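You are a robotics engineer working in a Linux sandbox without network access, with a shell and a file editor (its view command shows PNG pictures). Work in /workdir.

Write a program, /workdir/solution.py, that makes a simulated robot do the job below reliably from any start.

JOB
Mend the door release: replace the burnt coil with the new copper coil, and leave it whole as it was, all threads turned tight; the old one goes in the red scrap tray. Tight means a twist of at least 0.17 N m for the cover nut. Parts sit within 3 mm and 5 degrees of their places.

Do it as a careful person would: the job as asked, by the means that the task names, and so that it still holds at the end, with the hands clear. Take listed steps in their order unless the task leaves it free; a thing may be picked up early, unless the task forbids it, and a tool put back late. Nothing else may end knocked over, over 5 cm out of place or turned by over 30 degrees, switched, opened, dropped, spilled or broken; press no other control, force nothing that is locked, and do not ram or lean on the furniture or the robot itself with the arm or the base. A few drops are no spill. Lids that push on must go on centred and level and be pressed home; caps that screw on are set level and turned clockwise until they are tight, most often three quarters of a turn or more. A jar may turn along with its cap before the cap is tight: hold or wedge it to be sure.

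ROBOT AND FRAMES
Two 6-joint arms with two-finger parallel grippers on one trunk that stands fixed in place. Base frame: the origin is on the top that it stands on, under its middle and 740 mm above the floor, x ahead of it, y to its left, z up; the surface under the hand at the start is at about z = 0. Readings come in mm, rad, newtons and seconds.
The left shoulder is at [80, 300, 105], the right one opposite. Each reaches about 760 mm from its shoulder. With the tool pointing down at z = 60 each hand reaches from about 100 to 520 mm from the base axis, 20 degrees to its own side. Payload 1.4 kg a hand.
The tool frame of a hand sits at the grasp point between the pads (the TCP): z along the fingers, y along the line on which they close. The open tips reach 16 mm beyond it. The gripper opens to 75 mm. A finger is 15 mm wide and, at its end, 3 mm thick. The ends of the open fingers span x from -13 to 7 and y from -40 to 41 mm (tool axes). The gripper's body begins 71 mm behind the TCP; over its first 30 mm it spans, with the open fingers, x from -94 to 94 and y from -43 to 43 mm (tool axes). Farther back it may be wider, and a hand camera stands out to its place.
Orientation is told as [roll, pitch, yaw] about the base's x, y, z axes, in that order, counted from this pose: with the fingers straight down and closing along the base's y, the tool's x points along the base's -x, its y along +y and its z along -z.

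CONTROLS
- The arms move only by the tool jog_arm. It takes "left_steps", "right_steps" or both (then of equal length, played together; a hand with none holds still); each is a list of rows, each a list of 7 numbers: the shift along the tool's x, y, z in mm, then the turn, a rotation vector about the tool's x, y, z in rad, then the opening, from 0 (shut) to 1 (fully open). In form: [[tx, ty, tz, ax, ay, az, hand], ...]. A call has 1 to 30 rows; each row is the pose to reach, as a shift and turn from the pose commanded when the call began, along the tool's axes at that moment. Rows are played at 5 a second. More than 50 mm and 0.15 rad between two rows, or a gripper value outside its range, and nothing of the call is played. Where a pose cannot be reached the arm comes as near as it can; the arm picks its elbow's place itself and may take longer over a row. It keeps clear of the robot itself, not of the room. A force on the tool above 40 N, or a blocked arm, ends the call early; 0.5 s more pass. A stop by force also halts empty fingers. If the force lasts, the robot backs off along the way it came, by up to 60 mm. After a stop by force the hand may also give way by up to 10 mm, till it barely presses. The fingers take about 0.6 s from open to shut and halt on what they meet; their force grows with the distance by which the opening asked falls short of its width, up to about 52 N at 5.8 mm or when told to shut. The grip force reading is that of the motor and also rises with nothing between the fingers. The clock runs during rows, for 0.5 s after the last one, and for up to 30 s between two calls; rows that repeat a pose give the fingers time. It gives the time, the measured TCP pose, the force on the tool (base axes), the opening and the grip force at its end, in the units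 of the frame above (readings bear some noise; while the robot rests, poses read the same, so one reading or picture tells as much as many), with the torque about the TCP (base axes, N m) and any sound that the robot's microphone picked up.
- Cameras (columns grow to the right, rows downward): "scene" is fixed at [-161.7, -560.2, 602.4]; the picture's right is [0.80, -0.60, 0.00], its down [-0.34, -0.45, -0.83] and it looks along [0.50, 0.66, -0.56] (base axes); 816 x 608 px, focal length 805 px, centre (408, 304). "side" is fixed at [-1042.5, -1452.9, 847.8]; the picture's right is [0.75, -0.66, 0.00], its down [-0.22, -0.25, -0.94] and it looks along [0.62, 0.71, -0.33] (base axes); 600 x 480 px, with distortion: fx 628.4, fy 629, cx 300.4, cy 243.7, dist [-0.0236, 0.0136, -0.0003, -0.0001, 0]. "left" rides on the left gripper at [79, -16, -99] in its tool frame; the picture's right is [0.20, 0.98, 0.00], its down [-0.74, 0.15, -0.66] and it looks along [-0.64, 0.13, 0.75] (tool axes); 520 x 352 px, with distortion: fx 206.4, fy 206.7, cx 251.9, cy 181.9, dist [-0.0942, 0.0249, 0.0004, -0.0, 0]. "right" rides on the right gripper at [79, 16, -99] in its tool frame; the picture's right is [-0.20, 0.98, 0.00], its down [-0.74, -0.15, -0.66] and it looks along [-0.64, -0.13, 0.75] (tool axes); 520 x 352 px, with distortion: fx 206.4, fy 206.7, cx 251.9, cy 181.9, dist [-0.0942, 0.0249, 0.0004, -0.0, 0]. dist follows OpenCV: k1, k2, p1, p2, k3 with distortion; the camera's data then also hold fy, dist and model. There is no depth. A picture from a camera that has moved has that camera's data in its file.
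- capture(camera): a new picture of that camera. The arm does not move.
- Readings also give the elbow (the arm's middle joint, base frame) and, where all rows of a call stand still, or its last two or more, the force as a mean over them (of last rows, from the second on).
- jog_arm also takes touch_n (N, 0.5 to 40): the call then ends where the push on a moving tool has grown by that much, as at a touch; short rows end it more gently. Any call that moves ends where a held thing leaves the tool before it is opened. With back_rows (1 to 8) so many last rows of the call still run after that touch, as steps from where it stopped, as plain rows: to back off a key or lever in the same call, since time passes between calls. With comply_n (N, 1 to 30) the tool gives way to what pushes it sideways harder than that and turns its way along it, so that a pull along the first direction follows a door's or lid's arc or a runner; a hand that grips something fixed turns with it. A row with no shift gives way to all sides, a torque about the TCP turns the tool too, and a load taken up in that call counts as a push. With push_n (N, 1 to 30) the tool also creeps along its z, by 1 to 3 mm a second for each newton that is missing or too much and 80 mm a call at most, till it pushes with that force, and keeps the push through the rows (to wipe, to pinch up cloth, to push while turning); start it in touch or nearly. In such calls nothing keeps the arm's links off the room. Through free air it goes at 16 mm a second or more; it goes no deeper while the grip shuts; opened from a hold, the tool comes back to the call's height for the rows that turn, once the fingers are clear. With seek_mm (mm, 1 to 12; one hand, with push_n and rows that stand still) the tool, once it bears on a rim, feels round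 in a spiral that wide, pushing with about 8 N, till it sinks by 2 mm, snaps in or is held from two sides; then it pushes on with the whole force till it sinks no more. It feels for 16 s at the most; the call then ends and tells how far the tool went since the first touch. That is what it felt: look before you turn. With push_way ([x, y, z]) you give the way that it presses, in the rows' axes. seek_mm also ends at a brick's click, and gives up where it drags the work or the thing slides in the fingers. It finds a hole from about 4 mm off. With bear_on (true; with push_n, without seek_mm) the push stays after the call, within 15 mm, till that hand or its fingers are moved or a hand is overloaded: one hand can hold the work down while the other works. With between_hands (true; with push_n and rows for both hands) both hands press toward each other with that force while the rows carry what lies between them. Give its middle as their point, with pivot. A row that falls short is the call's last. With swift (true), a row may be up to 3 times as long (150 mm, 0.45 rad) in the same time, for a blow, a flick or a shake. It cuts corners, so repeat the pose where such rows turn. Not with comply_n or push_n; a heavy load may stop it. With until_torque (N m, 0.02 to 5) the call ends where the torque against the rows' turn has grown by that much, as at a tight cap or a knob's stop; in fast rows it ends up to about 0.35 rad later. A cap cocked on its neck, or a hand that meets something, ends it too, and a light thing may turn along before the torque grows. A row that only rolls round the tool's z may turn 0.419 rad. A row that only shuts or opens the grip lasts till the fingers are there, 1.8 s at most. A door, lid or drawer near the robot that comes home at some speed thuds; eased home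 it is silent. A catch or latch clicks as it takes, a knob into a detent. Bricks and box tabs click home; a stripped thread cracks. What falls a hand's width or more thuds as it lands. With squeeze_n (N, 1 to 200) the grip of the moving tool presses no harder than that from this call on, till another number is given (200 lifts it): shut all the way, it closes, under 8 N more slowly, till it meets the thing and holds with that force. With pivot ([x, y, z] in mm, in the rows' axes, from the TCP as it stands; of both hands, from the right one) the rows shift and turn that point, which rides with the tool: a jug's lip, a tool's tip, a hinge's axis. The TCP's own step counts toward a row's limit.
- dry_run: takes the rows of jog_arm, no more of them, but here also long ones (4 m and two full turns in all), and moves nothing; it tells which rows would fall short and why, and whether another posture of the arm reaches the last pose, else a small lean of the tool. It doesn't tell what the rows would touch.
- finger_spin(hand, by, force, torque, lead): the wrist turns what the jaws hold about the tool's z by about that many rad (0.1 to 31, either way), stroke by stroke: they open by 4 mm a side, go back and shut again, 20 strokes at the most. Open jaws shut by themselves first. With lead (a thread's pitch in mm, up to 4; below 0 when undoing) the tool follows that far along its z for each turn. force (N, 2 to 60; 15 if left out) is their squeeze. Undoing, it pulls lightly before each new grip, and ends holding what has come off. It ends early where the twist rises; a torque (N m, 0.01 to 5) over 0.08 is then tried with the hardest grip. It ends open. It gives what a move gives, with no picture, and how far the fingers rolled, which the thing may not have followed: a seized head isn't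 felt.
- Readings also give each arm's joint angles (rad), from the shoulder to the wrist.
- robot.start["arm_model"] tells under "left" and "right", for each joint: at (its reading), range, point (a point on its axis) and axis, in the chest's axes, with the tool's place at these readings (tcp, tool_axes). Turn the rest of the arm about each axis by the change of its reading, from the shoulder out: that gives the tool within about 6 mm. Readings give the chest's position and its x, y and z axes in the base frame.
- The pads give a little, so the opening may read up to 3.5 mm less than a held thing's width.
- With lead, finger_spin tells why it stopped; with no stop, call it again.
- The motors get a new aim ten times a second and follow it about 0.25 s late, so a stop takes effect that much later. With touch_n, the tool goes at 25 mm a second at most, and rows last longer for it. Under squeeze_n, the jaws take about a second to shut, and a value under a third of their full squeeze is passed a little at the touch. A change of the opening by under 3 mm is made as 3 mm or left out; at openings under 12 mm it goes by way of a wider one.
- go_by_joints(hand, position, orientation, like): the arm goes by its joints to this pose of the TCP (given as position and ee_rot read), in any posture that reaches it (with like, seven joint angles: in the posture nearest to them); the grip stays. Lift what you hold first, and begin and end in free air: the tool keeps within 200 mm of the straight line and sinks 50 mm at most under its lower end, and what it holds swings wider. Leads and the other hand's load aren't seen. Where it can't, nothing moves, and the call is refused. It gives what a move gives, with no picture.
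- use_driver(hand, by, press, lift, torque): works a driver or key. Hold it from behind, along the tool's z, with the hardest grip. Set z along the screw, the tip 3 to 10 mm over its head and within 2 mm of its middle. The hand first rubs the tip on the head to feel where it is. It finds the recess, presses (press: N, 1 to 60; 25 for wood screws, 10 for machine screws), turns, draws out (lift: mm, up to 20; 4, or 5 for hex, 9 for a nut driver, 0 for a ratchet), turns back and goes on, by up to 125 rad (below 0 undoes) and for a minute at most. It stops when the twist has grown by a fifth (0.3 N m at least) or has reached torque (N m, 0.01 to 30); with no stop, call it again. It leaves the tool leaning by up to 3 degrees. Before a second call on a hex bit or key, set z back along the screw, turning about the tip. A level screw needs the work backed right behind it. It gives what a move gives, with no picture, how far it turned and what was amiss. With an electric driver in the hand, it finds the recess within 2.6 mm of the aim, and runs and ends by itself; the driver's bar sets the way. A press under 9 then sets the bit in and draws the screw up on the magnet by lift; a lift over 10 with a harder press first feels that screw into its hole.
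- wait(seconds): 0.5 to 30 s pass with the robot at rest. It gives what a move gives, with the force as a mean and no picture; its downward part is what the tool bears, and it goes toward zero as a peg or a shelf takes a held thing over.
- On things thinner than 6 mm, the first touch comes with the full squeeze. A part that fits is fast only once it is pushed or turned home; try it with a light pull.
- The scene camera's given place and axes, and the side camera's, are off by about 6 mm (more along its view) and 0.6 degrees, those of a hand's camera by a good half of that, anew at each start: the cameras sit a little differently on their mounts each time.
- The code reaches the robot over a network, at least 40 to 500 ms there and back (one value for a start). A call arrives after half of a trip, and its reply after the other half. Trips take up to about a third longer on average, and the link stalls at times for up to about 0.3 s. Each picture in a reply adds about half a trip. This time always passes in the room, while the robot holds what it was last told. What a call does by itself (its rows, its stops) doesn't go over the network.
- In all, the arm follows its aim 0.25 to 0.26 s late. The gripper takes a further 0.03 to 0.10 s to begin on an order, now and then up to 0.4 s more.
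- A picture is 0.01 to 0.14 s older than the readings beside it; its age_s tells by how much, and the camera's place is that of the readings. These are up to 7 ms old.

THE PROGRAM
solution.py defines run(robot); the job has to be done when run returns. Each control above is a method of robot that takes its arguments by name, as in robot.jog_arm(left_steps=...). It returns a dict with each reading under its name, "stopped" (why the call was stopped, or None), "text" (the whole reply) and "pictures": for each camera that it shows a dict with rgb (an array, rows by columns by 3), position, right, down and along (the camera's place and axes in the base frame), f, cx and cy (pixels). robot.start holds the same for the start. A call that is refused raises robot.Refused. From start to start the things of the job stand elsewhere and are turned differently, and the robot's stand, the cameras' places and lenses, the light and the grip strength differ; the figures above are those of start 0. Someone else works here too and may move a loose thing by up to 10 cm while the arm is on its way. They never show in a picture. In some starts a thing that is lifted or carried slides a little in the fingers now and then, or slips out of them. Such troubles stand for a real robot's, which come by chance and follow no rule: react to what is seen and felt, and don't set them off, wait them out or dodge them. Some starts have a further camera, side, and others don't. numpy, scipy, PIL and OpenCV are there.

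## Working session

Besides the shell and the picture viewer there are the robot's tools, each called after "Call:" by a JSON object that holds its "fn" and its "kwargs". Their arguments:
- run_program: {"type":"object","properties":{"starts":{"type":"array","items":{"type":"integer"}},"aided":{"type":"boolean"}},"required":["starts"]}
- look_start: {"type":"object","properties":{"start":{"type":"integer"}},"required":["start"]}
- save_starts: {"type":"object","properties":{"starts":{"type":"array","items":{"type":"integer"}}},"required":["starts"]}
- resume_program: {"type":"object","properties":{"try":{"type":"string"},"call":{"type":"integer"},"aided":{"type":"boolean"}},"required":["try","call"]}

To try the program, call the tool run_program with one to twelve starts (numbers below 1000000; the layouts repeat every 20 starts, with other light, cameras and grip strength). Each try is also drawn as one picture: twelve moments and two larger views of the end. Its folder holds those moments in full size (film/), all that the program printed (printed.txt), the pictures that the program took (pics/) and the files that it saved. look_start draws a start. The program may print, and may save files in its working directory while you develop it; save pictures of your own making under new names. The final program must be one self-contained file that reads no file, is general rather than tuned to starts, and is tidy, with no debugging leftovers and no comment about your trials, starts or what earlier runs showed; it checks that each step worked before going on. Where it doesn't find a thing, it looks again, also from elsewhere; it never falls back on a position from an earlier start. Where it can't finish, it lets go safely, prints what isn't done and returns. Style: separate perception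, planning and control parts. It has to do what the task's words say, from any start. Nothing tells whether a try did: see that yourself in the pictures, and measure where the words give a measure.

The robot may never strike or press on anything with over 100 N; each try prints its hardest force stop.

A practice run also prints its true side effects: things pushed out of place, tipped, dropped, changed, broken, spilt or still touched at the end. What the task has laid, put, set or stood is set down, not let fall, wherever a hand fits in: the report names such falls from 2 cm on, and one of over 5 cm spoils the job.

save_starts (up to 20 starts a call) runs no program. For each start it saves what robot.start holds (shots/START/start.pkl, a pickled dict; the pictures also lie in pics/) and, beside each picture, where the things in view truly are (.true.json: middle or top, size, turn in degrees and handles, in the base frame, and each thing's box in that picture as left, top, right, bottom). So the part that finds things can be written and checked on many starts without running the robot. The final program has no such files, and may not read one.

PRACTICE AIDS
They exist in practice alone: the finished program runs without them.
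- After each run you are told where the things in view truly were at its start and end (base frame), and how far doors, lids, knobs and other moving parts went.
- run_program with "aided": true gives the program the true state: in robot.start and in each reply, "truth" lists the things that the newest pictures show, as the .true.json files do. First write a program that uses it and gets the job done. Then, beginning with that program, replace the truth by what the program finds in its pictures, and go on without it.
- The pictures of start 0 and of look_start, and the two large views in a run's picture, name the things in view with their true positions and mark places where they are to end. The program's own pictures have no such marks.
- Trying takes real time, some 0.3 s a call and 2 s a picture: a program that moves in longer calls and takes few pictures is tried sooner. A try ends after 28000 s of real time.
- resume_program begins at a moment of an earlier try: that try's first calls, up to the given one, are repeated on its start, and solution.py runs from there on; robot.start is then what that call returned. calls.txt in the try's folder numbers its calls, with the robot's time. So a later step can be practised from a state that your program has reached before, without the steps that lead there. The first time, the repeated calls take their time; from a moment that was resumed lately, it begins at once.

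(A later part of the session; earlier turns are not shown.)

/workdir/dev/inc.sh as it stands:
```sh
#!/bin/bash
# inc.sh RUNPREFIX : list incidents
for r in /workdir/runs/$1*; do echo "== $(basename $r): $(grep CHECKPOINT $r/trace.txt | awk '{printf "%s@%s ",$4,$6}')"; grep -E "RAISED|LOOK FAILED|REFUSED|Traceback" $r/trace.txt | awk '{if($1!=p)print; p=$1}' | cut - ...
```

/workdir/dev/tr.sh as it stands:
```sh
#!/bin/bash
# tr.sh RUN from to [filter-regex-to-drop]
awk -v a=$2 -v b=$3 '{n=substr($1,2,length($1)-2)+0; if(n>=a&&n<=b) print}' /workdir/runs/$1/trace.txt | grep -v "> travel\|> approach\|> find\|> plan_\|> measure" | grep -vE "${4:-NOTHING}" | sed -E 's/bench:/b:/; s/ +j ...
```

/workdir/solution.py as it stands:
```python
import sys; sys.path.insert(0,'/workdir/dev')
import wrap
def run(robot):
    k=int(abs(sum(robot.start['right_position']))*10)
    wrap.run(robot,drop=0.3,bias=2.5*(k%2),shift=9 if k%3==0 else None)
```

Call:
{"fn": "run_program", "kwargs": {"starts": [142,143,151,152,161,162,181,182,185,192,196,199], "aided": true}}

```text
start 142: the program ran to its end; ended at 2176 s after 713 calls; force stops 0; side effects: none; picture: runs/032_start142/film.png
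truly, at the start (base frame, mm): copper coil middle [276.0, 381.0, 22.0], turned 120.0 degrees; release cover middle [235.0, 110.0, 41.0], turned -90.0 degrees; cover nut middle [235.0, 142.0, 70.0], turned -90.0 degrees; cover nut middle [235.0, 78.0, 70.0], turned -90.0 degrees; red scrap tray top [255.0, -165.0, 12.0], turned -90.0 degrees; yellow duster middle [517.0, -322.0, 21.0], its own corners [[602.0, -278.0, 1.0], [563.0, -366.0, 1.0], [567.0, -351.0, 3.0], [461.0, -232.0, 1.0]], 22% lying open; red scrap tray middle [255.0, -165.0, 22.0], turned -90.0 degrees; release leaflet middle [525.0, 67.0, 133.0], turned -88.0 degrees; repair board middle [255.0, 100.0, 8.0], turned -90.0 degrees; orange t-shirt middle [517.0, 533.0, 44.0], its own corners (two of the hem, then the upper outer ends) [[423.0, 525.0, 4.0], [527.0, 552.0, 2.0], [436.0, 404.0, 12.0], [448.0, 592.0, 1.0]], the middle of its top edge [627.0, 501.0, 4.0], 12% lying open; release body middle [235.0, 80.0, 40.0], turned -90.0 degrees
truly, at the end (base frame, mm): copper coil middle [234.0, 110.0, 34.0], turned 90.0 degrees; release cover middle [235.0, 109.0, 41.0], turned -91.0 degrees; cover nut middle [234.0, 142.0, 70.0], turned 139.0 degrees; cover nut middle [234.0, 78.0, 70.0], turned 61.0 degrees; burnt coil middle [255.0, -162.0, 26.0], turned 178.0 degrees; red scrap tray top [255.0, -165.0, 12.0], turned -90.0 degrees; red scrap tray middle [255.0, -165.0, 22.0], turned -90.0 degrees; repair board middle [255.0, 100.0, 8.0], turned -90.0 degrees; yellow duster middle [517.0, -322.0, 21.0], its own corners [[602.0, -278.0, 1.0], [563.0, -366.0, 1.0], [567.0, -351.0, 3.0], [461.0, -232.0, 1.0]], 22% lying open; release body middle [234.0, 80.0, 40.0], turned -90.0 degrees; orange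 t-shirt middle [517.0, 533.0, 44.0], its own corners (two of the hem, then the upper outer ends) [[423.0, 525.0, 4.0], [527.0, 552.0, 2.0], [436.0, 404.0, 12.0], [448.0, 592.0, 1.0]], the middle of its top edge [627.0, 501.0, 4.0], 12% lying open; release leaflet middle [525.0, 67.0, 133.0], turned -88.0 degrees
Trying again: the new coil is not where it was.
Trying again: the cover nut is not where it was.
Trying again: the retainer bar slipped out of the left hand.
Trying again: the retainer bar has slid in the fingers.
Trying again: the cover nut is not where it was.
Trying again: the cover nut is not where it was.
Trying again: the cover nut is not where it was.
Trying again: the cover is not where it was.
Trying again: the cover nut is not where it was.
Trying again: the cover nut is not where it was.
Trying again: the left hand does not make out the bench.
Trying again: the cover nut is not where it was.
Trying again: the cover slipped out of the left hand.
Trying again: the cover nut is not where it was.
Trying again: the right hand does not make out the bench.
OK calls 713 looks 219 t 2175.5 real 4927

start 143: the program ran to its end; ended at 1686 s after 631 calls; force stops 0; side effects: none; picture: runs/032_start143/film.png
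truly, at the start (base frame, mm): copper coil middle [400.0, 200.0, 22.0], turned 166.0 degrees; release cover middle [285.0, 10.0, 41.0], turned -90.0 degrees; cover nut middle [285.0, 42.0, 70.0], turned -90.0 degrees; cover nut middle [285.0, -22.0, 70.0], turned -90.0 degrees; red scrap tray top [305.0, -265.0, 12.0], turned -90.0 degrees; red scrap tray middle [305.0, -265.0, 22.0], turned -90.0 degrees; yellow duster middle [567.0, -422.0, 21.0], its own corners [[652.0, -378.0, 1.0], [613.0, -466.0, 1.0], [617.0, -451.0, 3.0], [511.0, -332.0, 1.0]], 22% lying open; orange t-shirt middle [567.0, 433.0, 44.0], its own corners (two of the hem, then the upper outer ends) [[473.0, 425.0, 4.0], [577.0, 452.0, 2.0], [486.0, 304.0, 12.0], [498.0, 492.0, 1.0]], the middle of its top edge [677.0, 401.0, 4.0], 12% lying open; release body middle [285.0, -20.0, 40.0], turned -90.0 degrees; release leaflet middle [581.0, -42.0, 133.0], turned -90.0 degrees; repair board middle [305.0, 0.0, 8.0], turned -90.0 degrees; brown postal box right lid wing middle [508.0, -520.0, -193.0], turned to 0.0 degrees (shut 90.0, open 0.0)
truly, at the end (base frame, mm): copper coil middle [285.0, 10.0, 34.0], turned 90.0 degrees; release cover middle [286.0, 11.0, 41.0], turned -90.0 degrees; cover nut middle [285.0, 42.0, 70.0], turned -44.0 degrees; cover nut middle [285.0, -22.0, 70.0], turned 44.0 degrees; burnt coil middle [303.0, -265.0, 26.0], turned -180.0 degrees; red scrap tray top [305.0, -265.0, 12.0], turned -90.0 degrees; red scrap tray middle [305.0, -265.0, 22.0], turned -90.0 degrees; release body middle [285.0, -20.0, 40.0], turned -90.0 degrees; yellow duster middle [567.0, -422.0, 21.0], its own corners [[652.0, -378.0, 1.0], [613.0, -466.0, 1.0], [617.0, -451.0, 3.0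], [511.0, -332.0, 1.0]], 22% lying open; orange t-shirt middle [567.0, 433.0, 44.0], its own corners (two of the hem, then the upper outer ends) [[473.0, 425.0, 4.0], [577.0, 452.0, 2.0], [486.0, 304.0, 12.0], [498.0, 492.0, 1.0]], the middle of its top edge [677.0, 401.0, 4.0], 12% lying open; repair board middle [305.0, 0.0, 8.0], turned -90.0 degrees; release leaflet middle [581.0, -42.0, 133.0], turned -90.0 degrees
truly, parts that move: brown postal box right lid wing turns from 90 (shut) to 0 (open) degrees: 0 at the start, 0 to 0 on the way, 0 at the end
Trying again: the retainer bar slipped out of the left hand.
Trying again: the new coil slipped out of the left hand.
Trying again: the cover slipped out of the left hand.
OK calls 631 looks 181 t 1686.1 real 3988

start 151: the program ran to its end; ended at 2119 s after 742 calls; force stops 0; side effects: none; picture: runs/032_start151/film.png
truly, at the start (base frame, mm): copper coil middle [329.0, 367.0, 22.0], turned 131.0 degrees; release cover middle [285.0, 60.0, 41.0], turned -90.0 degrees; cover nut middle [285.0, 92.0, 70.0], turned -90.0 degrees; cover nut middle [285.0, 28.0, 70.0], turned -90.0 degrees; red scrap tray top [305.0, -215.0, 12.0], turned -90.0 degrees; red scrap tray middle [305.0, -215.0, 22.0], turned -90.0 degrees; yellow duster middle [567.0, -372.0, 21.0], its own corners [[652.0, -328.0, 1.0], [613.0, -416.0, 1.0], [617.0, -401.0, 3.0], [511.0, -282.0, 1.0]], 22% lying open; orange t-shirt middle [567.0, 483.0, 44.0], its own corners (two of the hem, then the upper outer ends) [[473.0, 475.0, 4.0], [577.0, 502.0, 2.0], [486.0, 354.0, 12.0], [498.0, 542.0, 1.0]], the middle of its top edge [677.0, 451.0, 4.0], 12% lying open; repair board middle [305.0, 50.0, 8.0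], turned -90.0 degrees; release leaflet middle [565.0, 34.0, 133.0], turned -90.0 degrees; release body middle [285.0, 30.0, 40.0], turned -90.0 degrees
truly, at the end (base frame, mm): copper coil middle [286.0, 60.0, 34.0], turned 90.0 degrees; release cover middle [287.0, 61.0, 41.0], turned -90.0 degrees; cover nut middle [285.0, 92.0, 70.0], turned 4.0 degrees; cover nut middle [285.0, 28.0, 70.0], turned 11.0 degrees; burnt coil middle [305.0, -215.0, 26.0], turned 1.0 degrees; red scrap tray top [305.0, -215.0, 12.0], turned -90.0 degrees; red scrap tray middle [305.0, -215.0, 22.0], turned -90.0 degrees; repair board middle [305.0, 50.0, 8.0], turned -90.0 degrees; yellow duster middle [567.0, -372.0, 21.0], its own corners [[652.0, -328.0, 1.0], [613.0, -416.0, 1.0], [617.0, -401.0, 3.0], [511.0, -282.0, 1.0]], 22% lying open; release body middle [285.0, 30.0, 40.0], turned -90.0 degrees; orange t-shirt middle [567.0, 483.0, 44.0], its own corners (two of the hem, then the upper outer ends) [[473.0, 475.0, 4.0], [577.0, 502.0, 2.0], [486.0, 354.0, 12.0], [498.0, 542.0, 1.0]], the middle of its top edge [677.0, 451.0, 4.0], 12% lying open; release leaflet middle [565.0, 34.0, 133.0], turned -90.0 degrees
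Trying again: the burnt coil slipped out of the right hand.
Trying again: the left hand does not make out the bench.
Trying again: the left hand does not make out the bench.
Trying again: the new coil slipped out of the left hand.
Trying again: the cover slipped out of the left hand.
Trying again: the cover nut slipped out of the left hand.
OK calls 742 looks 223 t 2119.0 real 4489

start 152: the program ran to its end; ended at 898 s after 337 calls; force stops 0; side effects: none; picture: runs/032_start152/film.png
truly, at the start (base frame, mm): copper coil middle [258.0, 182.0, 22.0], turned -66.0 degrees; release cover middle [235.0, -90.0, 41.0], turned -90.0 degrees; cover nut middle [235.0, -58.0, 70.0], turned -90.0 degrees; cover nut middle [235.0, -122.0, 70.0], turned -90.0 degrees; red scrap tray top [255.0, -365.0, 12.0], turned -90.0 degrees; orange t-shirt middle [516.0, 333.0, 43.0], its own corners (two of the hem, then the upper outer ends) [[423.0, 325.0, 3.0], [527.0, 352.0, 2.0], [437.0, 204.0, 12.0], [448.0, 392.0, 1.0]], the middle of its top edge [627.0, 301.0, 4.0], 12% lying open; red scrap tray middle [255.0, -365.0, 22.0], turned -90.0 degrees; release leaflet middle [523.0, -86.0, 133.0], turned -89.0 degrees; release body middle [235.0, -120.0, 40.0], turned -90.0 degrees; repair board middle [255.0, -100.0, 8.0], turned -90.0 degrees; yellow duster middle [517.0, -522.0, 21.0], its own corners [[602.0, -478.0, 1.0], [563.0, -566.0, 1.0], [567.0, -551.0, 3.0], [461.0, -432.0, 1.0]], 22% lying open
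truly, at the end (base frame, mm): copper coil middle [237.0, 23.0, 22.0], turned -90.0 degrees; coil retainer middle [168.0, -13.0, 13.0], turned -90.0 degrees; release cover middle [328.0, -85.0, 29.0], turned -90.0 degrees; cover nut middle [155.0, -97.0, 16.0], turned 121.0 degrees; cover nut middle [153.0, -155.0, 16.0], turned 124.0 degrees; burnt coil middle [253.0, -365.0, 26.0], turned 180.0 degrees; red scrap tray top [255.0, -365.0, 12.0], turned -90.0 degrees; red scrap tray middle [255.0, -365.0, 22.0], turned -90.0 degrees; orange t-shirt middle [516.0, 333.0, 43.0], its own corners (two of the hem, then the upper outer ends) [[423.0, 325.0, 3.0], [527.0, 352.0, 2.0], [437.0, 204.0, 12.0], [448.0, 392.0, 1.0]], the middle of its top edge [627.0, 301.0, 4.0], 12% lying open; release body middle [234.0, -120.0, 40.0], turned -90.0 degrees; repair board middle [255.0, -100.0, 8.0], turned -90.0 degrees; yellow duster middle [517.0, -522.0, 21.0], its own corners [[602.0, -478.0, 1.0], [563.0, -566.0, 1.0], [567.0, -551.0, 3.0], [461.0, -432.0, 1.0]], 22% lying open; release leaflet middle [523.0, -86.0, 133.0], turned -89.0 degrees
Trying again: the new coil is not where it was.
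Trying again: the retainer bar is not where it was.
Trying again: the left hand does not make out the bench.
Trying again: the left hand does not make out the bench.
Trying again: the new coil is not where it was.
Trying again: the new coil slipped out of the left hand.
Trying again: the cover nut is not where it was.
Trying again: the cover nut is not where it was.
Trying again: the cover nut is not where it was.
Trying again: the cover nut is not where it was.
STOPPED at step 9 fit the new coil it went wrong too often
FAILED calls 337 looks 95 t 898.4 real 1961

start 161: the program ran to its end; ended at 1952 s after 649 calls; force stops 0; side effects: none; picture: runs/032_start161/film.png
truly, at the start (base frame, mm): copper coil middle [306.0, 328.0, 22.0], turned 24.0 degrees; release cover middle [235.0, 60.0, 41.0], turned -90.0 degrees; cover nut middle [235.0, 92.0, 70.0], turned -90.0 degrees; cover nut middle [235.0, 28.0, 70.0], turned -90.0 degrees; red scrap tray top [255.0, -215.0, 12.0], turned -90.0 degrees; yellow duster middle [517.0, -372.0, 21.0], its own corners [[602.0, -328.0, 1.0], [563.0, -416.0, 1.0], [567.0, -401.0, 3.0], [461.0, -282.0, 1.0]], 22% lying open; red scrap tray middle [255.0, -215.0, 22.0], turned -90.0 degrees; release leaflet middle [502.0, 103.0, 133.0], turned -90.0 degrees; orange t-shirt middle [517.0, 483.0, 44.0], its own corners (two of the hem, then the upper outer ends) [[423.0, 475.0, 4.0], [527.0, 502.0, 2.0], [436.0, 354.0, 12.0], [448.0, 542.0, 1.0]], the middle of its top edge [627.0, 451.0, 4.0], 12% lying open; repair board middle [255.0, 50.0, 8.0], turned -90.0 degrees; release body middle [235.0, 30.0, 40.0], turned -90.0 degrees
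truly, at the end (base frame, mm): copper coil middle [235.0, 60.0, 34.0], turned -90.0 degrees; release cover middle [234.0, 61.0, 41.0], turned -90.0 degrees; cover nut middle [235.0, 92.0, 70.0], turned -18.0 degrees; cover nut middle [235.0, 28.0, 70.0], turned 41.0 degrees; burnt coil middle [253.0, -215.0, 26.0], turned -180.0 degrees; red scrap tray top [255.0, -215.0, 12.0], turned -90.0 degrees; red scrap tray middle [255.0, -215.0, 22.0], turned -90.0 degrees; yellow duster middle [517.0, -372.0, 21.0], its own corners [[602.0, -328.0, 1.0], [563.0, -416.0, 1.0], [567.0, -401.0, 3.0], [461.0, -282.0, 1.0]], 22% lying open; repair board middle [255.0, 50.0, 8.0], turned -90.0 degrees; orange t-shirt middle [517.0, 483.0, 44.0], its own corners (two of the hem, then the upper outer ends) [[423.0, 475.0, 4.0], [527.0, 502.0, 2.0], [436.0, 354.0, 12.0], [448.0, 542.0, 1.0]], the middle of its top edge [627.0, 451.0, 4.0], 12% lying open; release leaflet middle [502.0, 103.0, 133.0], turned -90.0 degrees; release body middle [235.0, 30.0, 40.0], turned -90.0 degrees
Trying again: the cover nut slipped out of the left hand.
Trying again: the new coil is not where it was.
Trying again: the left hand does not make out the bench.
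Trying again: the left hand does not make out the bench.
Trying again: the new coil is not where it was.
Trying again: the new coil slipped out of the left hand.
Trying again: the retainer bar slipped out of the left hand.
Trying again: the right hand does not make out the bench.
Trying again: the right hand does not make out the bench.
OK calls 649 looks 186 t 1952.1 real 3734

start 162: the program ran to its end; ended at 1537 s after 583 calls; force stops 0; side effects: none; picture: runs/032_start162/film.png
truly, at the start (base frame, mm): copper coil middle [276.0, 381.0, 22.0], turned 120.0 degrees; release cover middle [235.0, 110.0, 41.0], turned -90.0 degrees; cover nut middle [235.0, 142.0, 70.0], turned -90.0 degrees; cover nut middle [235.0, 78.0, 70.0], turned -90.0 degrees; red scrap tray top [255.0, -165.0, 12.0], turned -90.0 degrees; yellow duster middle [517.0, -322.0, 21.0], its own corners [[602.0, -278.0, 1.0], [563.0, -366.0, 1.0], [567.0, -351.0, 3.0], [461.0, -232.0, 1.0]], 22% lying open; red scrap tray middle [255.0, -165.0, 22.0], turned -90.0 degrees; release leaflet middle [525.0, 67.0, 133.0], turned -88.0 degrees; repair board middle [255.0, 100.0, 8.0], turned -90.0 degrees; orange t-shirt middle [517.0, 533.0, 44.0], its own corners (two of the hem, then the upper outer ends) [[423.0, 525.0, 4.0], [527.0, 552.0, 2.0], [436.0, 404.0, 12.0], [448.0, 592.0, 1.0]], the middle of its top edge [627.0, 501.0, 4.0], 12% lying open; release body middle [235.0, 80.0, 40.0], turned -90.0 degrees; brown postal box lid middle [455.0, -315.0, -193.0], turned to 0.0 degrees (shut 90.0, open 0.0); brown postal box right lid wing middle [458.0, -420.0, -193.0], turned to 0.0 degrees (shut 90.0, open 0.0); brown postal box lid flap middle [551.0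, -315.0, -193.0], turned to 0.0 degrees (shut 90.0, open 0.0)
truly, at the end (base frame, mm): copper coil middle [235.0, 111.0, 34.0], turned 90.0 degrees; release cover middle [236.0, 111.0, 41.0], turned -90.0 degrees; cover nut middle [235.0, 142.0, 70.0], turned -138.0 degrees; cover nut middle [235.0, 78.0, 70.0], turned 79.0 degrees; burnt coil middle [255.0, -163.0, 26.0], turned 180.0 degrees; red scrap tray top [255.0, -165.0, 12.0], turned -90.0 degrees; red scrap tray middle [255.0, -165.0, 22.0], turned -90.0 degrees; repair board middle [255.0, 100.0, 8.0], turned -90.0 degrees; yellow duster middle [517.0, -322.0, 21.0], its own corners [[602.0, -278.0, 1.0], [563.0, -366.0, 1.0], [567.0, -351.0, 3.0], [461.0, -232.0, 1.0]], 22% lying open; release body middle [235.0, 80.0, 40.0], turned -90.0 degrees; orange t-shirt middle [517.0, 533.0, 44.0], its own corners (two of the hem, then the upper outer ends) [[423.0, 525.0, 4.0], [527.0, 552.0, 2.0], [436.0, 404.0, 12.0], [448.0, 592.0, 1.0]], the middle of its top edge [627.0, 501.0, 4.0], 12% lying open; release leaflet middle [525.0, 67.0, 133.0], turned -88.0 degrees; brown postal box lid middle [455.0, -315.0, -193.0], turned to 0.0 degrees (shut 90.0, open 0.0); brown postal box right lid wing middle [458.0, -420.0, -193.0], turned to 0.0 degrees (shut 90.0, open 0.0); brown postal box lid flap middle [551.0, -315.0, -193.0], turned to 0.0 degrees (shut 90.0, open 0.0)
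truly, parts that move: brown postal box lid turns from 90 (shut) to 0 (open) degrees: 0 at the start, 0 to 0 on the way, 0 at the end; brown postal box right lid wing turns from 90 (shut) to 0 (open) degrees: 0 at the start, 0 to 0 on the way, 0 at the end; brown postal box lid flap turns from 90 (shut) to 0 (open) degrees: 0 at the start, 0 to 0 on the way, 0 at the end
Trying again: the cover nut slipped out of the left hand.
Trying again: the retainer bar slipped out of the left hand.
Trying again: the left hand does not make out the bench.
Trying again: the left hand does not make out the bench.
Trying again: the new coil is not where it was.
Trying again: the cover nut slipped out of the left hand.
OK calls 583 looks 161 t 1536.7 real 3078

start 181: the program ran to its end; ended at 2099 s after 674 calls; force stops 0; side effects: none; picture: runs/032_start181/film.png
truly, at the start (base frame, mm): copper coil middle [306.0, 328.0, 22.0], turned 24.0 degrees; release cover middle [235.0, 60.0, 41.0], turned -90.0 degrees; cover nut middle [235.0, 92.0, 70.0], turned -90.0 degrees; cover nut middle [235.0, 28.0, 70.0], turned -90.0 degrees; red scrap tray top [255.0, -215.0, 12.0], turned -90.0 degrees; yellow duster middle [517.0, -372.0, 21.0], its own corners [[602.0, -328.0, 1.0], [563.0, -416.0, 1.0], [567.0, -401.0, 3.0], [461.0, -282.0, 1.0]], 22% lying open; red scrap tray middle [255.0, -215.0, 22.0], turned -90.0 degrees; release leaflet middle [502.0, 103.0, 133.0], turned -90.0 degrees; orange t-shirt middle [517.0, 483.0, 44.0], its own corners (two of the hem, then the upper outer ends) [[423.0, 475.0, 4.0], [527.0, 502.0, 2.0], [436.0, 354.0, 12.0], [448.0, 542.0, 1.0]], the middle of its top edge [627.0, 451.0, 4.0], 12% lying open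; repair board middle [255.0, 50.0, 8.0], turned -90.0 degrees; release body middle [235.0, 30.0, 40.0], turned -90.0 degrees
truly, at the end (base frame, mm): copper coil middle [236.0, 60.0, 34.0], turned -90.0 degrees; release cover middle [236.0, 59.0, 41.0], turned -90.0 degrees; cover nut middle [235.0, 92.0, 70.0], turned -26.0 degrees; cover nut middle [235.0, 28.0, 70.0], turned 4.0 degrees; burnt coil middle [255.0, -216.0, 26.0], turned -179.0 degrees; red scrap tray top [255.0, -215.0, 12.0], turned -90.0 degrees; red scrap tray middle [255.0, -215.0, 22.0], turned -90.0 degrees; yellow duster middle [517.0, -372.0, 21.0], its own corners [[602.0, -328.0, 1.0], [563.0, -416.0, 1.0], [567.0, -401.0, 3.0], [461.0, -282.0, 1.0]], 22% lying open; repair board middle [255.0, 50.0, 8.0], turned -90.0 degrees; orange t-shirt middle [517.0, 483.0, 44.0], its own corners (two of the hem, then the upper outer ends) [[423.0, 475.0, 4.0], [527.0, 502.0, 2.0], [436.0, 354.0, 12.0], [448.0, 542.0, 1.0]], the middle of its top edge [627.0, 451.0, 4.0], 12% lying open; release leaflet middle [502.0, 103.0, 133.0], turned -90.0 degrees; release body middle [235.0, 30.0, 40.0], turned -90.0 degrees
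Trying again: the cover nut slipped out of the left hand.
Trying again: the cover slipped out of the right hand.
Trying again: the retainer bar slipped out of the left hand.
Trying again: the cover slipped out of the left hand.
Trying again: the cover is not where it was.
Trying again: the cover has slid in the fingers.
OK calls 674 looks 198 t 2098.9 real 4862

start 182: the program ran to its end; ended at 2072 s after 758 calls; force stops 0; side effects: none; picture: runs/032_start182/film.png
truly, at the start (base frame, mm): copper coil middle [276.0, 381.0, 22.0], turned 120.0 degrees; release cover middle [235.0, 110.0, 41.0], turned -90.0 degrees; cover nut middle [235.0, 142.0, 70.0], turned -90.0 degrees; cover nut middle [235.0, 78.0, 70.0], turned -90.0 degrees; red scrap tray top [255.0, -165.0, 12.0], turned -90.0 degrees; yellow duster middle [517.0, -322.0, 21.0], its own corners [[602.0, -278.0, 1.0], [563.0, -366.0, 1.0], [567.0, -351.0, 3.0], [461.0, -232.0, 1.0]], 22% lying open; red scrap tray middle [255.0, -165.0, 22.0], turned -90.0 degrees; release leaflet middle [525.0, 67.0, 133.0], turned -88.0 degrees; repair board middle [255.0, 100.0, 8.0], turned -90.0 degrees; orange t-shirt middle [517.0, 533.0, 44.0], its own corners (two of the hem, then the upper outer ends) [[423.0, 525.0, 4.0], [527.0, 552.0, 2.0], [436.0, 404.0, 12.0], [448.0, 592.0, 1.0]], the middle of its top edge [627.0, 501.0, 4.0], 12% lying open; release body middle [235.0, 80.0, 40.0], turned -90.0 degrees
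truly, at the end (base frame, mm): copper coil middle [235.0, 110.0, 34.0], turned 90.0 degrees; coil retainer middle [167.0, 104.0, 13.0], turned -90.0 degrees; release cover middle [330.0, 178.0, 29.0], turned -90.0 degrees; cover nut middle [199.0, 218.0, 16.0], turned 176.0 degrees; cover nut middle [321.0, 73.0, 16.0], turned 120.0 degrees; burnt coil middle [254.0, -166.0, 26.0], turned -180.0 degrees; red scrap tray top [255.0, -165.0, 12.0], turned -90.0 degrees; red scrap tray middle [255.0, -165.0, 22.0], turned -90.0 degrees; repair board middle [255.0, 100.0, 8.0], turned -90.0 degrees; yellow duster middle [517.0, -322.0, 21.0], its own corners [[602.0, -278.0, 1.0], [563.0, -366.0, 1.0], [567.0, -351.0, 3.0], [461.0, -232.0, 1.0]], 22% lying open; release body middle [235.0, 80.0, 40.0], turned -90.0 degrees; orange t-shirt middle [517.0, 533.0, 44.0], its own corners (two of the hem, then the upper outer ends) [[423.0, 525.0, 4.0], [527.0, 552.0, 2.0], [436.0, 404.0, 12.0], [448.0, 592.0, 1.0]], the middle of its top edge [627.0, 501.0, 4.0], 12% lying open; release leaflet middle [525.0, 67.0, 133.0], turned -88.0 degrees
Trying again: the cover nut slipped out of the left hand.
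Trying again: the cover slipped out of the left hand.
Trying again: the left hand does not settle at the cover.
Trying again: the left hand does not settle at the cover.
Trying again: the cover is not where it was.
Trying again: the burnt coil slipped out of the left hand.
Trying again: the burnt coil slipped out of the right hand.
Trying again: the new coil is not where it was.
Trying again: the new coil slipped out of the left hand.
Trying again: the left hand does not settle at the new coil.
Trying again: the left hand does not settle at the new coil.
Trying again: the left hand does not settle at the new coil.
Trying again: the left hand does not settle at the retainer bar.
Trying again: the left hand does not settle at the retainer bar.
Trying again: the left hand does not settle at the retainer bar.
Trying again: the left hand does not settle at the retainer bar.
Trying again: the left hand does not settle at the retainer bar.
Trying again: the left hand does not settle at the retainer bar.
Trying again: the left hand does not settle at the retainer bar.
Trying again: the left hand does not settle at the retainer bar.
Trying again: the left hand does not settle at the retainer bar.
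Trying again: the left hand does not settle at the retainer bar.
STOPPED at step 10 fit the retainer bar it went wrong too often
FAILED calls 758 looks 278 t 2071.6 real 4150

start 185: the program ran to its end; ended at 2689 s after 895 calls; force stops 0; side effects: none; picture: runs/032_start185/film.png
truly, at the start (base frame, mm): copper coil middle [452.0, 192.0, 22.0], turned -179.0 degrees; release cover middle [335.0, 10.0, 41.0], turned -90.0 degrees; cover nut middle [335.0, 42.0, 70.0], turned -90.0 degrees; cover nut middle [335.0, -22.0, 70.0], turned -90.0 degrees; red scrap tray top [355.0, -265.0, 12.0], turned -90.0 degrees; red scrap tray middle [355.0, -265.0, 22.0], turned -90.0 degrees; orange t-shirt middle [617.0, 433.0, 44.0], its own corners (two of the hem, then the upper outer ends) [[523.0, 425.0, 4.0], [627.0, 452.0, 2.0], [536.0, 304.0, 12.0], [548.0, 492.0, 1.0]], the middle of its top edge [727.0, 401.0, 4.0], 12% lying open; yellow duster middle [617.0, -422.0, 21.0], its own corners [[702.0, -378.0, 1.0], [663.0, -466.0, 1.0], [667.0, -451.0, 3.0], [561.0, -332.0, 1.0]], 22% lying open; release body middle [335.0, -20.0, 40.0], turned -90.0 degrees; repair board middle [355.0, 0.0, 8.0], turned -90.0 degrees; release leaflet middle [626.0, 48.0, 133.0], turned -88.0 degrees
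truly, at the end (base frame, mm): copper coil middle [334.0, 10.0, 34.0], turned 90.0 degrees; release cover middle [334.0, 11.0, 41.0], turned -88.0 degrees; cover nut middle [335.0, 42.0, 70.0], turned 4.0 degrees; cover nut middle [259.0, -89.0, 18.0], turned -97.0 degrees; burnt coil middle [363.0, -230.0, 26.0], turned -175.0 degrees; red scrap tray top [355.0, -265.0, 12.0], turned -90.0 degrees; red scrap tray middle [355.0, -265.0, 22.0], turned -90.0 degrees; release body middle [335.0, -20.0, 40.0], turned -90.0 degrees; repair board middle [355.0, 0.0, 8.0], turned -90.0 degrees; orange t-shirt middle [617.0, 433.0, 44.0], its own corners (two of the hem, then the upper outer ends) [[523.0, 425.0, 4.0], [627.0, 452.0, 2.0], [536.0, 304.0, 12.0], [548.0, 492.0, 1.0]], the middle of its top edge [727.0, 401.0, 4.0], 12% lying open; yellow duster middle [617.0, -422.0, 21.0], its own corners [[702.0, -378.0, 1.0], [663.0, -466.0, 1.0], [667.0, -451.0, 3.0], [561.0, -332.0, 1.0]], 22% lying open; release leaflet middle [626.0, 48.0, 133.0], turned -88.0 degrees
Trying again: the cover nut slipped out of the left hand.
Trying again: the retainer bar is not where it was.
Trying again: the burnt coil slipped out of the right hand.
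Trying again: the new coil is not where it was.
Trying again: the left hand does not make out the bench.
Trying again: the cover nut is not where it was.
Trying again: the burnt coil is not where it was.
Trying again: the new coil slipped out of the left hand.
Trying again: the cover is not where it was.
Trying again: the left hand does not make out the bench.
Trying again: the cover slipped out of the left hand.
Trying again: the left hand does not make out the bench.
Trying again: the left hand does not make out the bench.
Trying again: the cover nut is not where it was.
Trying again: the cover nut does not go in.
Trying again: the cover nut slipped out of the right hand.
Trying again: the jaws do not have the cover nut squarely.
Trying again: the cover nut had to be drawn clear.
Trying again: the cover nut is not where it was.
Trying again: the burnt coil is not where it was.
Trying again: the cover nut is not where it was.
STOPPED at step 13 screw a cover nut on tight it went wrong too often
FAILED calls 895 looks 311 t 2688.7 real 5230

start 192: the program ran to its end; ended at 1847 s after 642 calls; force stops 0; side effects: none; picture: runs/032_start192/film.png
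truly, at the start (base frame, mm): copper coil middle [258.0, 182.0, 22.0], turned -66.0 degrees; release cover middle [235.0, -90.0, 41.0], turned -90.0 degrees; cover nut middle [235.0, -58.0, 70.0], turned -90.0 degrees; cover nut middle [235.0, -122.0, 70.0], turned -90.0 degrees; red scrap tray top [255.0, -365.0, 12.0], turned -90.0 degrees; orange t-shirt middle [516.0, 333.0, 43.0], its own corners (two of the hem, then the upper outer ends) [[423.0, 325.0, 3.0], [527.0, 352.0, 2.0], [437.0, 204.0, 12.0], [448.0, 392.0, 1.0]], the middle of its top edge [627.0, 301.0, 4.0], 12% lying open; red scrap tray middle [255.0, -365.0, 22.0], turned -90.0 degrees; release leaflet middle [523.0, -86.0, 133.0], turned -89.0 degrees; release body middle [235.0, -120.0, 40.0], turned -90.0 degrees; repair board middle [255.0, -100.0, 8.0], turned -90.0 degrees; yellow duster middle [517.0, -522.0, 21.0], its own corners [[602.0, -478.0, 1.0], [563.0, -566.0, 1.0], [567.0, -551.0, 3.0], [461.0, -432.0, 1.0]], 22% lying open
truly, at the end (base frame, mm): copper coil middle [235.0, -90.0, 34.0], turned -90.0 degrees; release cover middle [236.0, -90.0, 41.0], turned -90.0 degrees; cover nut middle [235.0, -57.0, 70.0], turned 99.0 degrees; cover nut middle [235.0, -121.0, 70.0], turned 68.0 degrees; burnt coil middle [253.0, -366.0, 26.0], turned -180.0 degrees; red scrap tray top [255.0, -365.0, 12.0], turned -90.0 degrees; red scrap tray middle [255.0, -365.0, 22.0], turned -90.0 degrees; release body middle [235.0, -119.0, 40.0], turned -90.0 degrees; orange t-shirt middle [516.0, 333.0, 43.0], its own corners (two of the hem, then the upper outer ends) [[423.0, 325.0, 3.0], [527.0, 352.0, 2.0], [437.0, 204.0, 12.0], [448.0, 392.0, 1.0]], the middle of its top edge [627.0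, 301.0, 4.0], 12% lying open; repair board middle [255.0, -100.0, 8.0], turned -90.0 degrees; yellow duster middle [517.0, -522.0, 21.0], its own corners [[602.0, -478.0, 1.0], [563.0, -566.0, 1.0], [567.0, -551.0, 3.0], [461.0, -432.0, 1.0]], 22% lying open; release leaflet middle [523.0, -86.0, 133.0], turned -89.0 degrees
Trying again: the retainer bar slipped out of the right hand.
Trying again: the burnt coil slipped out of the right hand.
Trying again: the left hand does not make out the bench.
Trying again: the left hand does not make out the bench.
Trying again: the retainer bar slipped out of the right hand.
Trying again: the cover nut is not where it was.
Trying again: the cover nut slipped out of the right hand.
OK calls 642 looks 185 t 1846.4 real 3912

start 196: the program ran to its end; ended at 1423 s after 472 calls; force stops 1, the hardest at 40 N; side effects: none; picture: runs/032_start196/film.png
truly, at the start (base frame, mm): copper coil middle [445.0, 121.0, 22.0], turned -168.0 degrees; release cover middle [335.0, 10.0, 41.0], turned -90.0 degrees; cover nut middle [335.0, 42.0, 70.0], turned -90.0 degrees; cover nut middle [335.0, -22.0, 70.0], turned -90.0 degrees; red scrap tray top [355.0, -265.0, 12.0], turned -90.0 degrees; red scrap tray middle [355.0, -265.0, 22.0], turned -90.0 degrees; yellow duster middle [617.0, -422.0, 21.0], its own corners [[702.0, -378.0, 1.0], [663.0, -466.0, 1.0], [667.0, -451.0, 3.0], [561.0, -332.0, 1.0]], 22% lying open; orange t-shirt middle [617.0, 433.0, 44.0], its own corners (two of the hem, then the upper outer ends) [[523.0, 425.0, 4.0], [627.0, 452.0, 2.0], [536.0, 304.0, 12.0], [548.0, 492.0, 1.0]], the middle of its top edge [727.0, 401.0, 4.0], 12% lying open; release body middle [335.0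, -20.0, 40.0], turned -90.0 degrees; repair board middle [355.0, 0.0, 8.0], turned -90.0 degrees; release leaflet middle [618.0, -12.0, 133.0], turned -94.0 degrees
truly, at the end (base frame, mm): copper coil middle [336.0, 11.0, 35.0], turned 90.0 degrees; coil retainer middle [336.0, 11.0, 54.0], turned -91.0 degrees; release cover middle [335.0, 10.0, 42.0], turned -91.0 degrees; cover nut middle [340.0, 115.0, 8.0], turned 64.0 degrees; cover nut middle [255.0, -19.0, 17.0], turned 96.0 degrees; burnt coil middle [334.0, -236.0, 26.0], turned 108.0 degrees; red scrap tray top [357.0, -252.0, 12.0], turned -91.0 degrees; red scrap tray middle [357.0, -252.0, 22.0], turned -91.0 degrees; release body middle [335.0, -20.0, 41.0], turned -90.0 degrees; repair board middle [355.0, 0.0, 9.0], turned -90.0 degrees; yellow duster middle [617.0, -422.0, 21.0], its own corners [[702.0, -378.0, 1.0], [663.0, -466.0, 1.0], [667.0, -451.0, 3.0], [561.0, -332.0, 1.0]], 22% lying open; orange t-shirt middle [617.0, 433.0, 44.0], its own corners (two of the hem, then the upper outer ends) [[523.0, 425.0, 4.0], [627.0, 452.0, 2.0], [536.0, 304.0, 12.0], [548.0, 492.0, 1.0]], the middle of its top edge [727.0, 401.0, 4.0], 12% lying open
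Trying again: the retainer bar slipped out of the right hand.
Trying again: the burnt coil slipped out of the right hand.
Trying again: the left hand does not make out the bench.
Trying again: the left hand does not make out the bench.
Trying again: the new coil slipped out of the left hand.
Trying again: the cover nut is not where it was.
Trying again: the cover nut is not where it was.
Trying again: stopped in row 2 (left hand): the force on the tool passed its limit at 40 N (the readings are from after the stop); the commanded pose is now the measured one.
Trying again: the cover nut is not where it was.
STOPPED at step 12 screw a cover nut on tight the cover nut is nowhere to be seen
FAILED calls 472 looks 153 t 1423.1 real 3009

start 199: the program ran to its end; ended at 2148 s after 725 calls; force stops 0; side effects: none; picture: runs/032_start199/film.png
truly, at the start (base frame, mm): copper coil middle [327.0, 312.0, 22.0], turned -102.0 degrees; release cover middle [335.0, 10.0, 41.0], turned -90.0 degrees; cover nut middle [335.0, 42.0, 70.0], turned -90.0 degrees; cover nut middle [335.0, -22.0, 70.0], turned -90.0 degrees; red scrap tray top [355.0, -265.0, 12.0], turned -90.0 degrees; red scrap tray middle [355.0, -265.0, 22.0], turned -90.0 degrees; orange t-shirt middle [617.0, 433.0, 44.0], its own corners (two of the hem, then the upper outer ends) [[523.0, 425.0, 4.0], [627.0, 452.0, 2.0], [536.0, 304.0, 12.0], [548.0, 492.0, 1.0]], the middle of its top edge [727.0, 401.0, 4.0], 12% lying open; yellow duster middle [617.0, -422.0, 21.0], its own corners [[702.0, -378.0, 1.0], [663.0, -466.0, 1.0], [667.0, -451.0, 3.0], [561.0, -332.0, 1.0]], 22% lying open; release body middle [335.0, -20.0, 40.0], turned -90.0 degrees; repair board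 middle [355.0, 0.0, 8.0], turned -90.0 degrees; release leaflet middle [622.0, -23.0, 133.0], turned -88.0 degrees
truly, at the end (base frame, mm): copper coil middle [336.0, 9.0, 34.0], turned 90.0 degrees; coil retainer middle [337.0, 9.0, 53.0], turned -90.0 degrees; release cover middle [337.0, 8.0, 41.0], turned -90.0 degrees; cover nut middle [336.0, 42.0, 70.0], turned 49.0 degrees; cover nut middle [336.0, -22.0, 70.0], turned -40.0 degrees; burnt coil middle [354.0, -264.0, 26.0], turned -180.0 degrees; red scrap tray top [355.0, -265.0, 12.0], turned -90.0 degrees; red scrap tray middle [355.0, -265.0, 22.0], turned -90.0 degrees; release body middle [336.0, -20.0, 40.0], turned -90.0 degrees; repair board middle [355.0, 0.0, 8.0], turned -90.0 degrees; yellow duster middle [617.0, -422.0, 21.0], its own corners [[702.0, -378.0, 1.0], [663.0, -466.0, 1.0], [667.0, -451.0, 3.0], [561.0, -332.0, 1.0]], 22% lying open; orange t-shirt middle [617.0, 433.0, 44.0], its own corners (two of the hem, then the upper outer ends) [[523.0, 425.0, 4.0], [627.0, 452.0, 2.0], [536.0, 304.0, 12.0], [548.0, 492.0, 1.0]], the middle of its top edge [727.0, 401.0, 4.0], 12% lying open
Trying again: the cover slipped out of the right hand.
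Trying again: the retainer bar slipped out of the right hand.
Trying again: the retainer bar had to be drawn clear.
Trying again: the left hand does not settle at the retainer bar.
Trying again: the retainer bar had to be drawn clear.
Trying again: the burnt coil slipped out of the right hand.
Trying again: the left hand does not make out the bench.
Trying again: the left hand does not make out the bench.
Trying again: the cover slipped out of the right hand.
OK calls 725 looks 215 t 2147.4 real 4442
```

```bash
cd /workdir; cp dev/solution_keep.py solution.py; cat dev/ts.sh; dev/inc.sh 032_start196; grep -n "INJECT" runs/032_start196/trace.txt | cut -c1-120;  grep -E "^\[[0-9]+\] look" runs/032_start196/trace.txt | grep -o -E "^\[[0-9]+\]|nutA:[0-9./]+(err\([^)]*\))?(tilt[0-9.]*)?" | tr '\n' ' ' | sed 's/ \[/\n[/g' | grep nutA | tail -75 | tr '\n' ';' | cut -c1-3000
```

```text
#!/bin/bash
F="run \(|> settle|> press|< measure|< .*RAISED.*XXXX|> recover|(left|right) [0-9]+  w [0-9.]+ F.*Mz -?[0-9.]+ $"; S='s/ (nutA|nutB|cover|bar|tray|coil|burnt):[0-9.]+\/[0-9]+( |$)/ /g; s/ (nutA|nutB|cover|bar|tray|coil|burnt):[0-9.]+\/[0-9]+( |$)/ /g; s/jump \([^)]*\)//'
W=400 /workdir/dev/tr.sh $1 $2 $3 "$F|${4:-NOTHING}" | sed -E "$S" | cut -c1-${C:-190}
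== 032_start196: 0@0 1@7 2@14 3@16 4@16 5@100 6@187 7@202 8@239 9@260 10@336 11@360 12@391 
[212] < travel RAISED the retainer bar slipped out of the right hand
[250] < travel RAISED the burnt coil slipped out of the right hand
[263] LOOK FAILED (109.7 110.1 52.7)(0.2 -0.2 -78.8)
[266] LOOK FAILED (111.5 112.3 66.1)(0.1 0.0 -78.7)
[306] < travel RAISED the new coil slipped out of the left hand
[396] < settle RAISED the cover nut is not where it was
[413] < settle RAISED the cover nut is not where it was
[426] < pick RAISED stopped in row 2 (left hand): the force on the tool passed its limit at 40 N (the readings
[431] < settle RAISED the cover nut is not where it was
[470] < find RAISED the cover nut is nowhere to be seen
449:[211] INJECT drop retainer bar at (-23.0 17.8 86.5)(0.0 0.6 -90.0)
560:[249] INJECT drop burnt coil at (20.3 -275.6 26.0)(0.0 0.0 179.7)
599:[260] INJECT bench shift
750:[305] INJECT drop new coil at (77.0 91.5 36.5)(0.2 -0.3 -7.8)
807:[323] INJECT bias (1.8 1.8)
861:[347] INJECT bias (-2.2 1.2)
919:[372] INJECT bias (-0.2 2.5)
[36] nutA:0.82/36;[43] nutA:0.79/36;[50] nutA:0.78/36;[57] nutA:0.82/36;[64] nutA:0.85/36;[72] nutA:0.87/36;[80] nutA:0.83/36;[88] nutA:0.86/36;[94] nutA:0.77/15;[97] nutA:0.81/15;[100] nutA:0.88/35;[181] nutA:0.80/11;[187] nutA:0.69/6;[189] nutA:0.73/15;[204] nutA:0.79/19;[206] nutA:0.77/9;[208] nutA:0.79/14;[217] nutA:0.86/27;[220] nutA:0.66/8;[223] nutA:0.86/29;[233] nutA:0.85/37;[236] nutA:0.84/38;[239] nutA:0.85/37;[244] nutA:0.46/6;[249] nutA:0.64/5;[269] nutA:0.88/23;[271] nutA:0.66/15;[273] nutA:0.87/29;[276] nutA:0.85/26;[278] nutA:0.90/33;[280] nutA:0.84/22;[283] nutA:0.88/37;[285] nutA:0.87/38err(0.3 1.4 0.0);[287] nutA:0.90/38err(0.4 1.5 0.0);[290] nutA:0.93/37err(0.3 1.5 0.0);[292] nutA:0.87/37err(0.3 1.4 0.0);[295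] nutA:0.88/38err(0.2 1.6 0.0);[298] nutA:0.87/36err(0.3 1.5 0.0);[300] nutA:0.58/10err(0.2 1.4 0.0);[302] nutA:0.68/10;[305] nutA:0.59/10;[310] nutA:0.87/33;[312] nutA:0.77/11;[314] nutA:0.89/34;[316] nutA:0.61/15;[318] nutA:0.64/17;[321] nutA:0.65/15;[338] nutA:0.88/35;[340] nutA:0.90/38;[342] nutA:0.87/38;[345] nutA:0.93/37;[391] nutA:0.23/18err(-1.7 0.1 6.0);[394] nutA:0.61/34err(-1.6 -0.1 6.0);[396] nutA:0.32/36err(-1.6 -0.1 6.0);[401] nutA:0.59/31err(-1.9 1.7 9.0);[403] nutA:0.09/25err(-1.9 1.7 9.0);[407] nutA:0.50/29err(-1.4 4.1 10.0);[409] nutA:0.06/29err(-1.4 4.1 10.0);[411] nutA:0.41/65err(-0.4 0.2 6.0);[413] nutA:0.27/65err(-0.4 0.2 6.0);[418] nutA:0.60/31err(-1.7 1.8 9.1);[420] nutA:0.08/25err(-1.7 1.8 9.1);[422] nutA:0.56/33err(-1.2 -0.8 6.0);[424] nutA:0.42/36err(-1.2 -0.8 6.0);[431] nutA:0.07/31err(-1.2 -1.8 8.0);[437] nutA:0.44/30err(-2.8 -2.1 11.0);[439] nutA:0.45/27err(-2.8 -2.1 11.0);[443] nutA:0.51/31err(-2.6 2.3 12.0);[445] nutA:0.02/28err(-2.6 2.3 12.0);[449] nutA:0.51/36err(-3.1 4.2 12.1);[451] nutA:0.08/29err(-3.1 4.2 12.1);[455] nutA:0.45/32err(1.7 -8.7 12.1);[458] nutA:0.48/28err(3.5 -4.9 12.1);[463] nutA:0.70/35err(-2.7 3.0 8.0);[465] nutA:0.05/35err(-2.7 3.0 8.0);
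```

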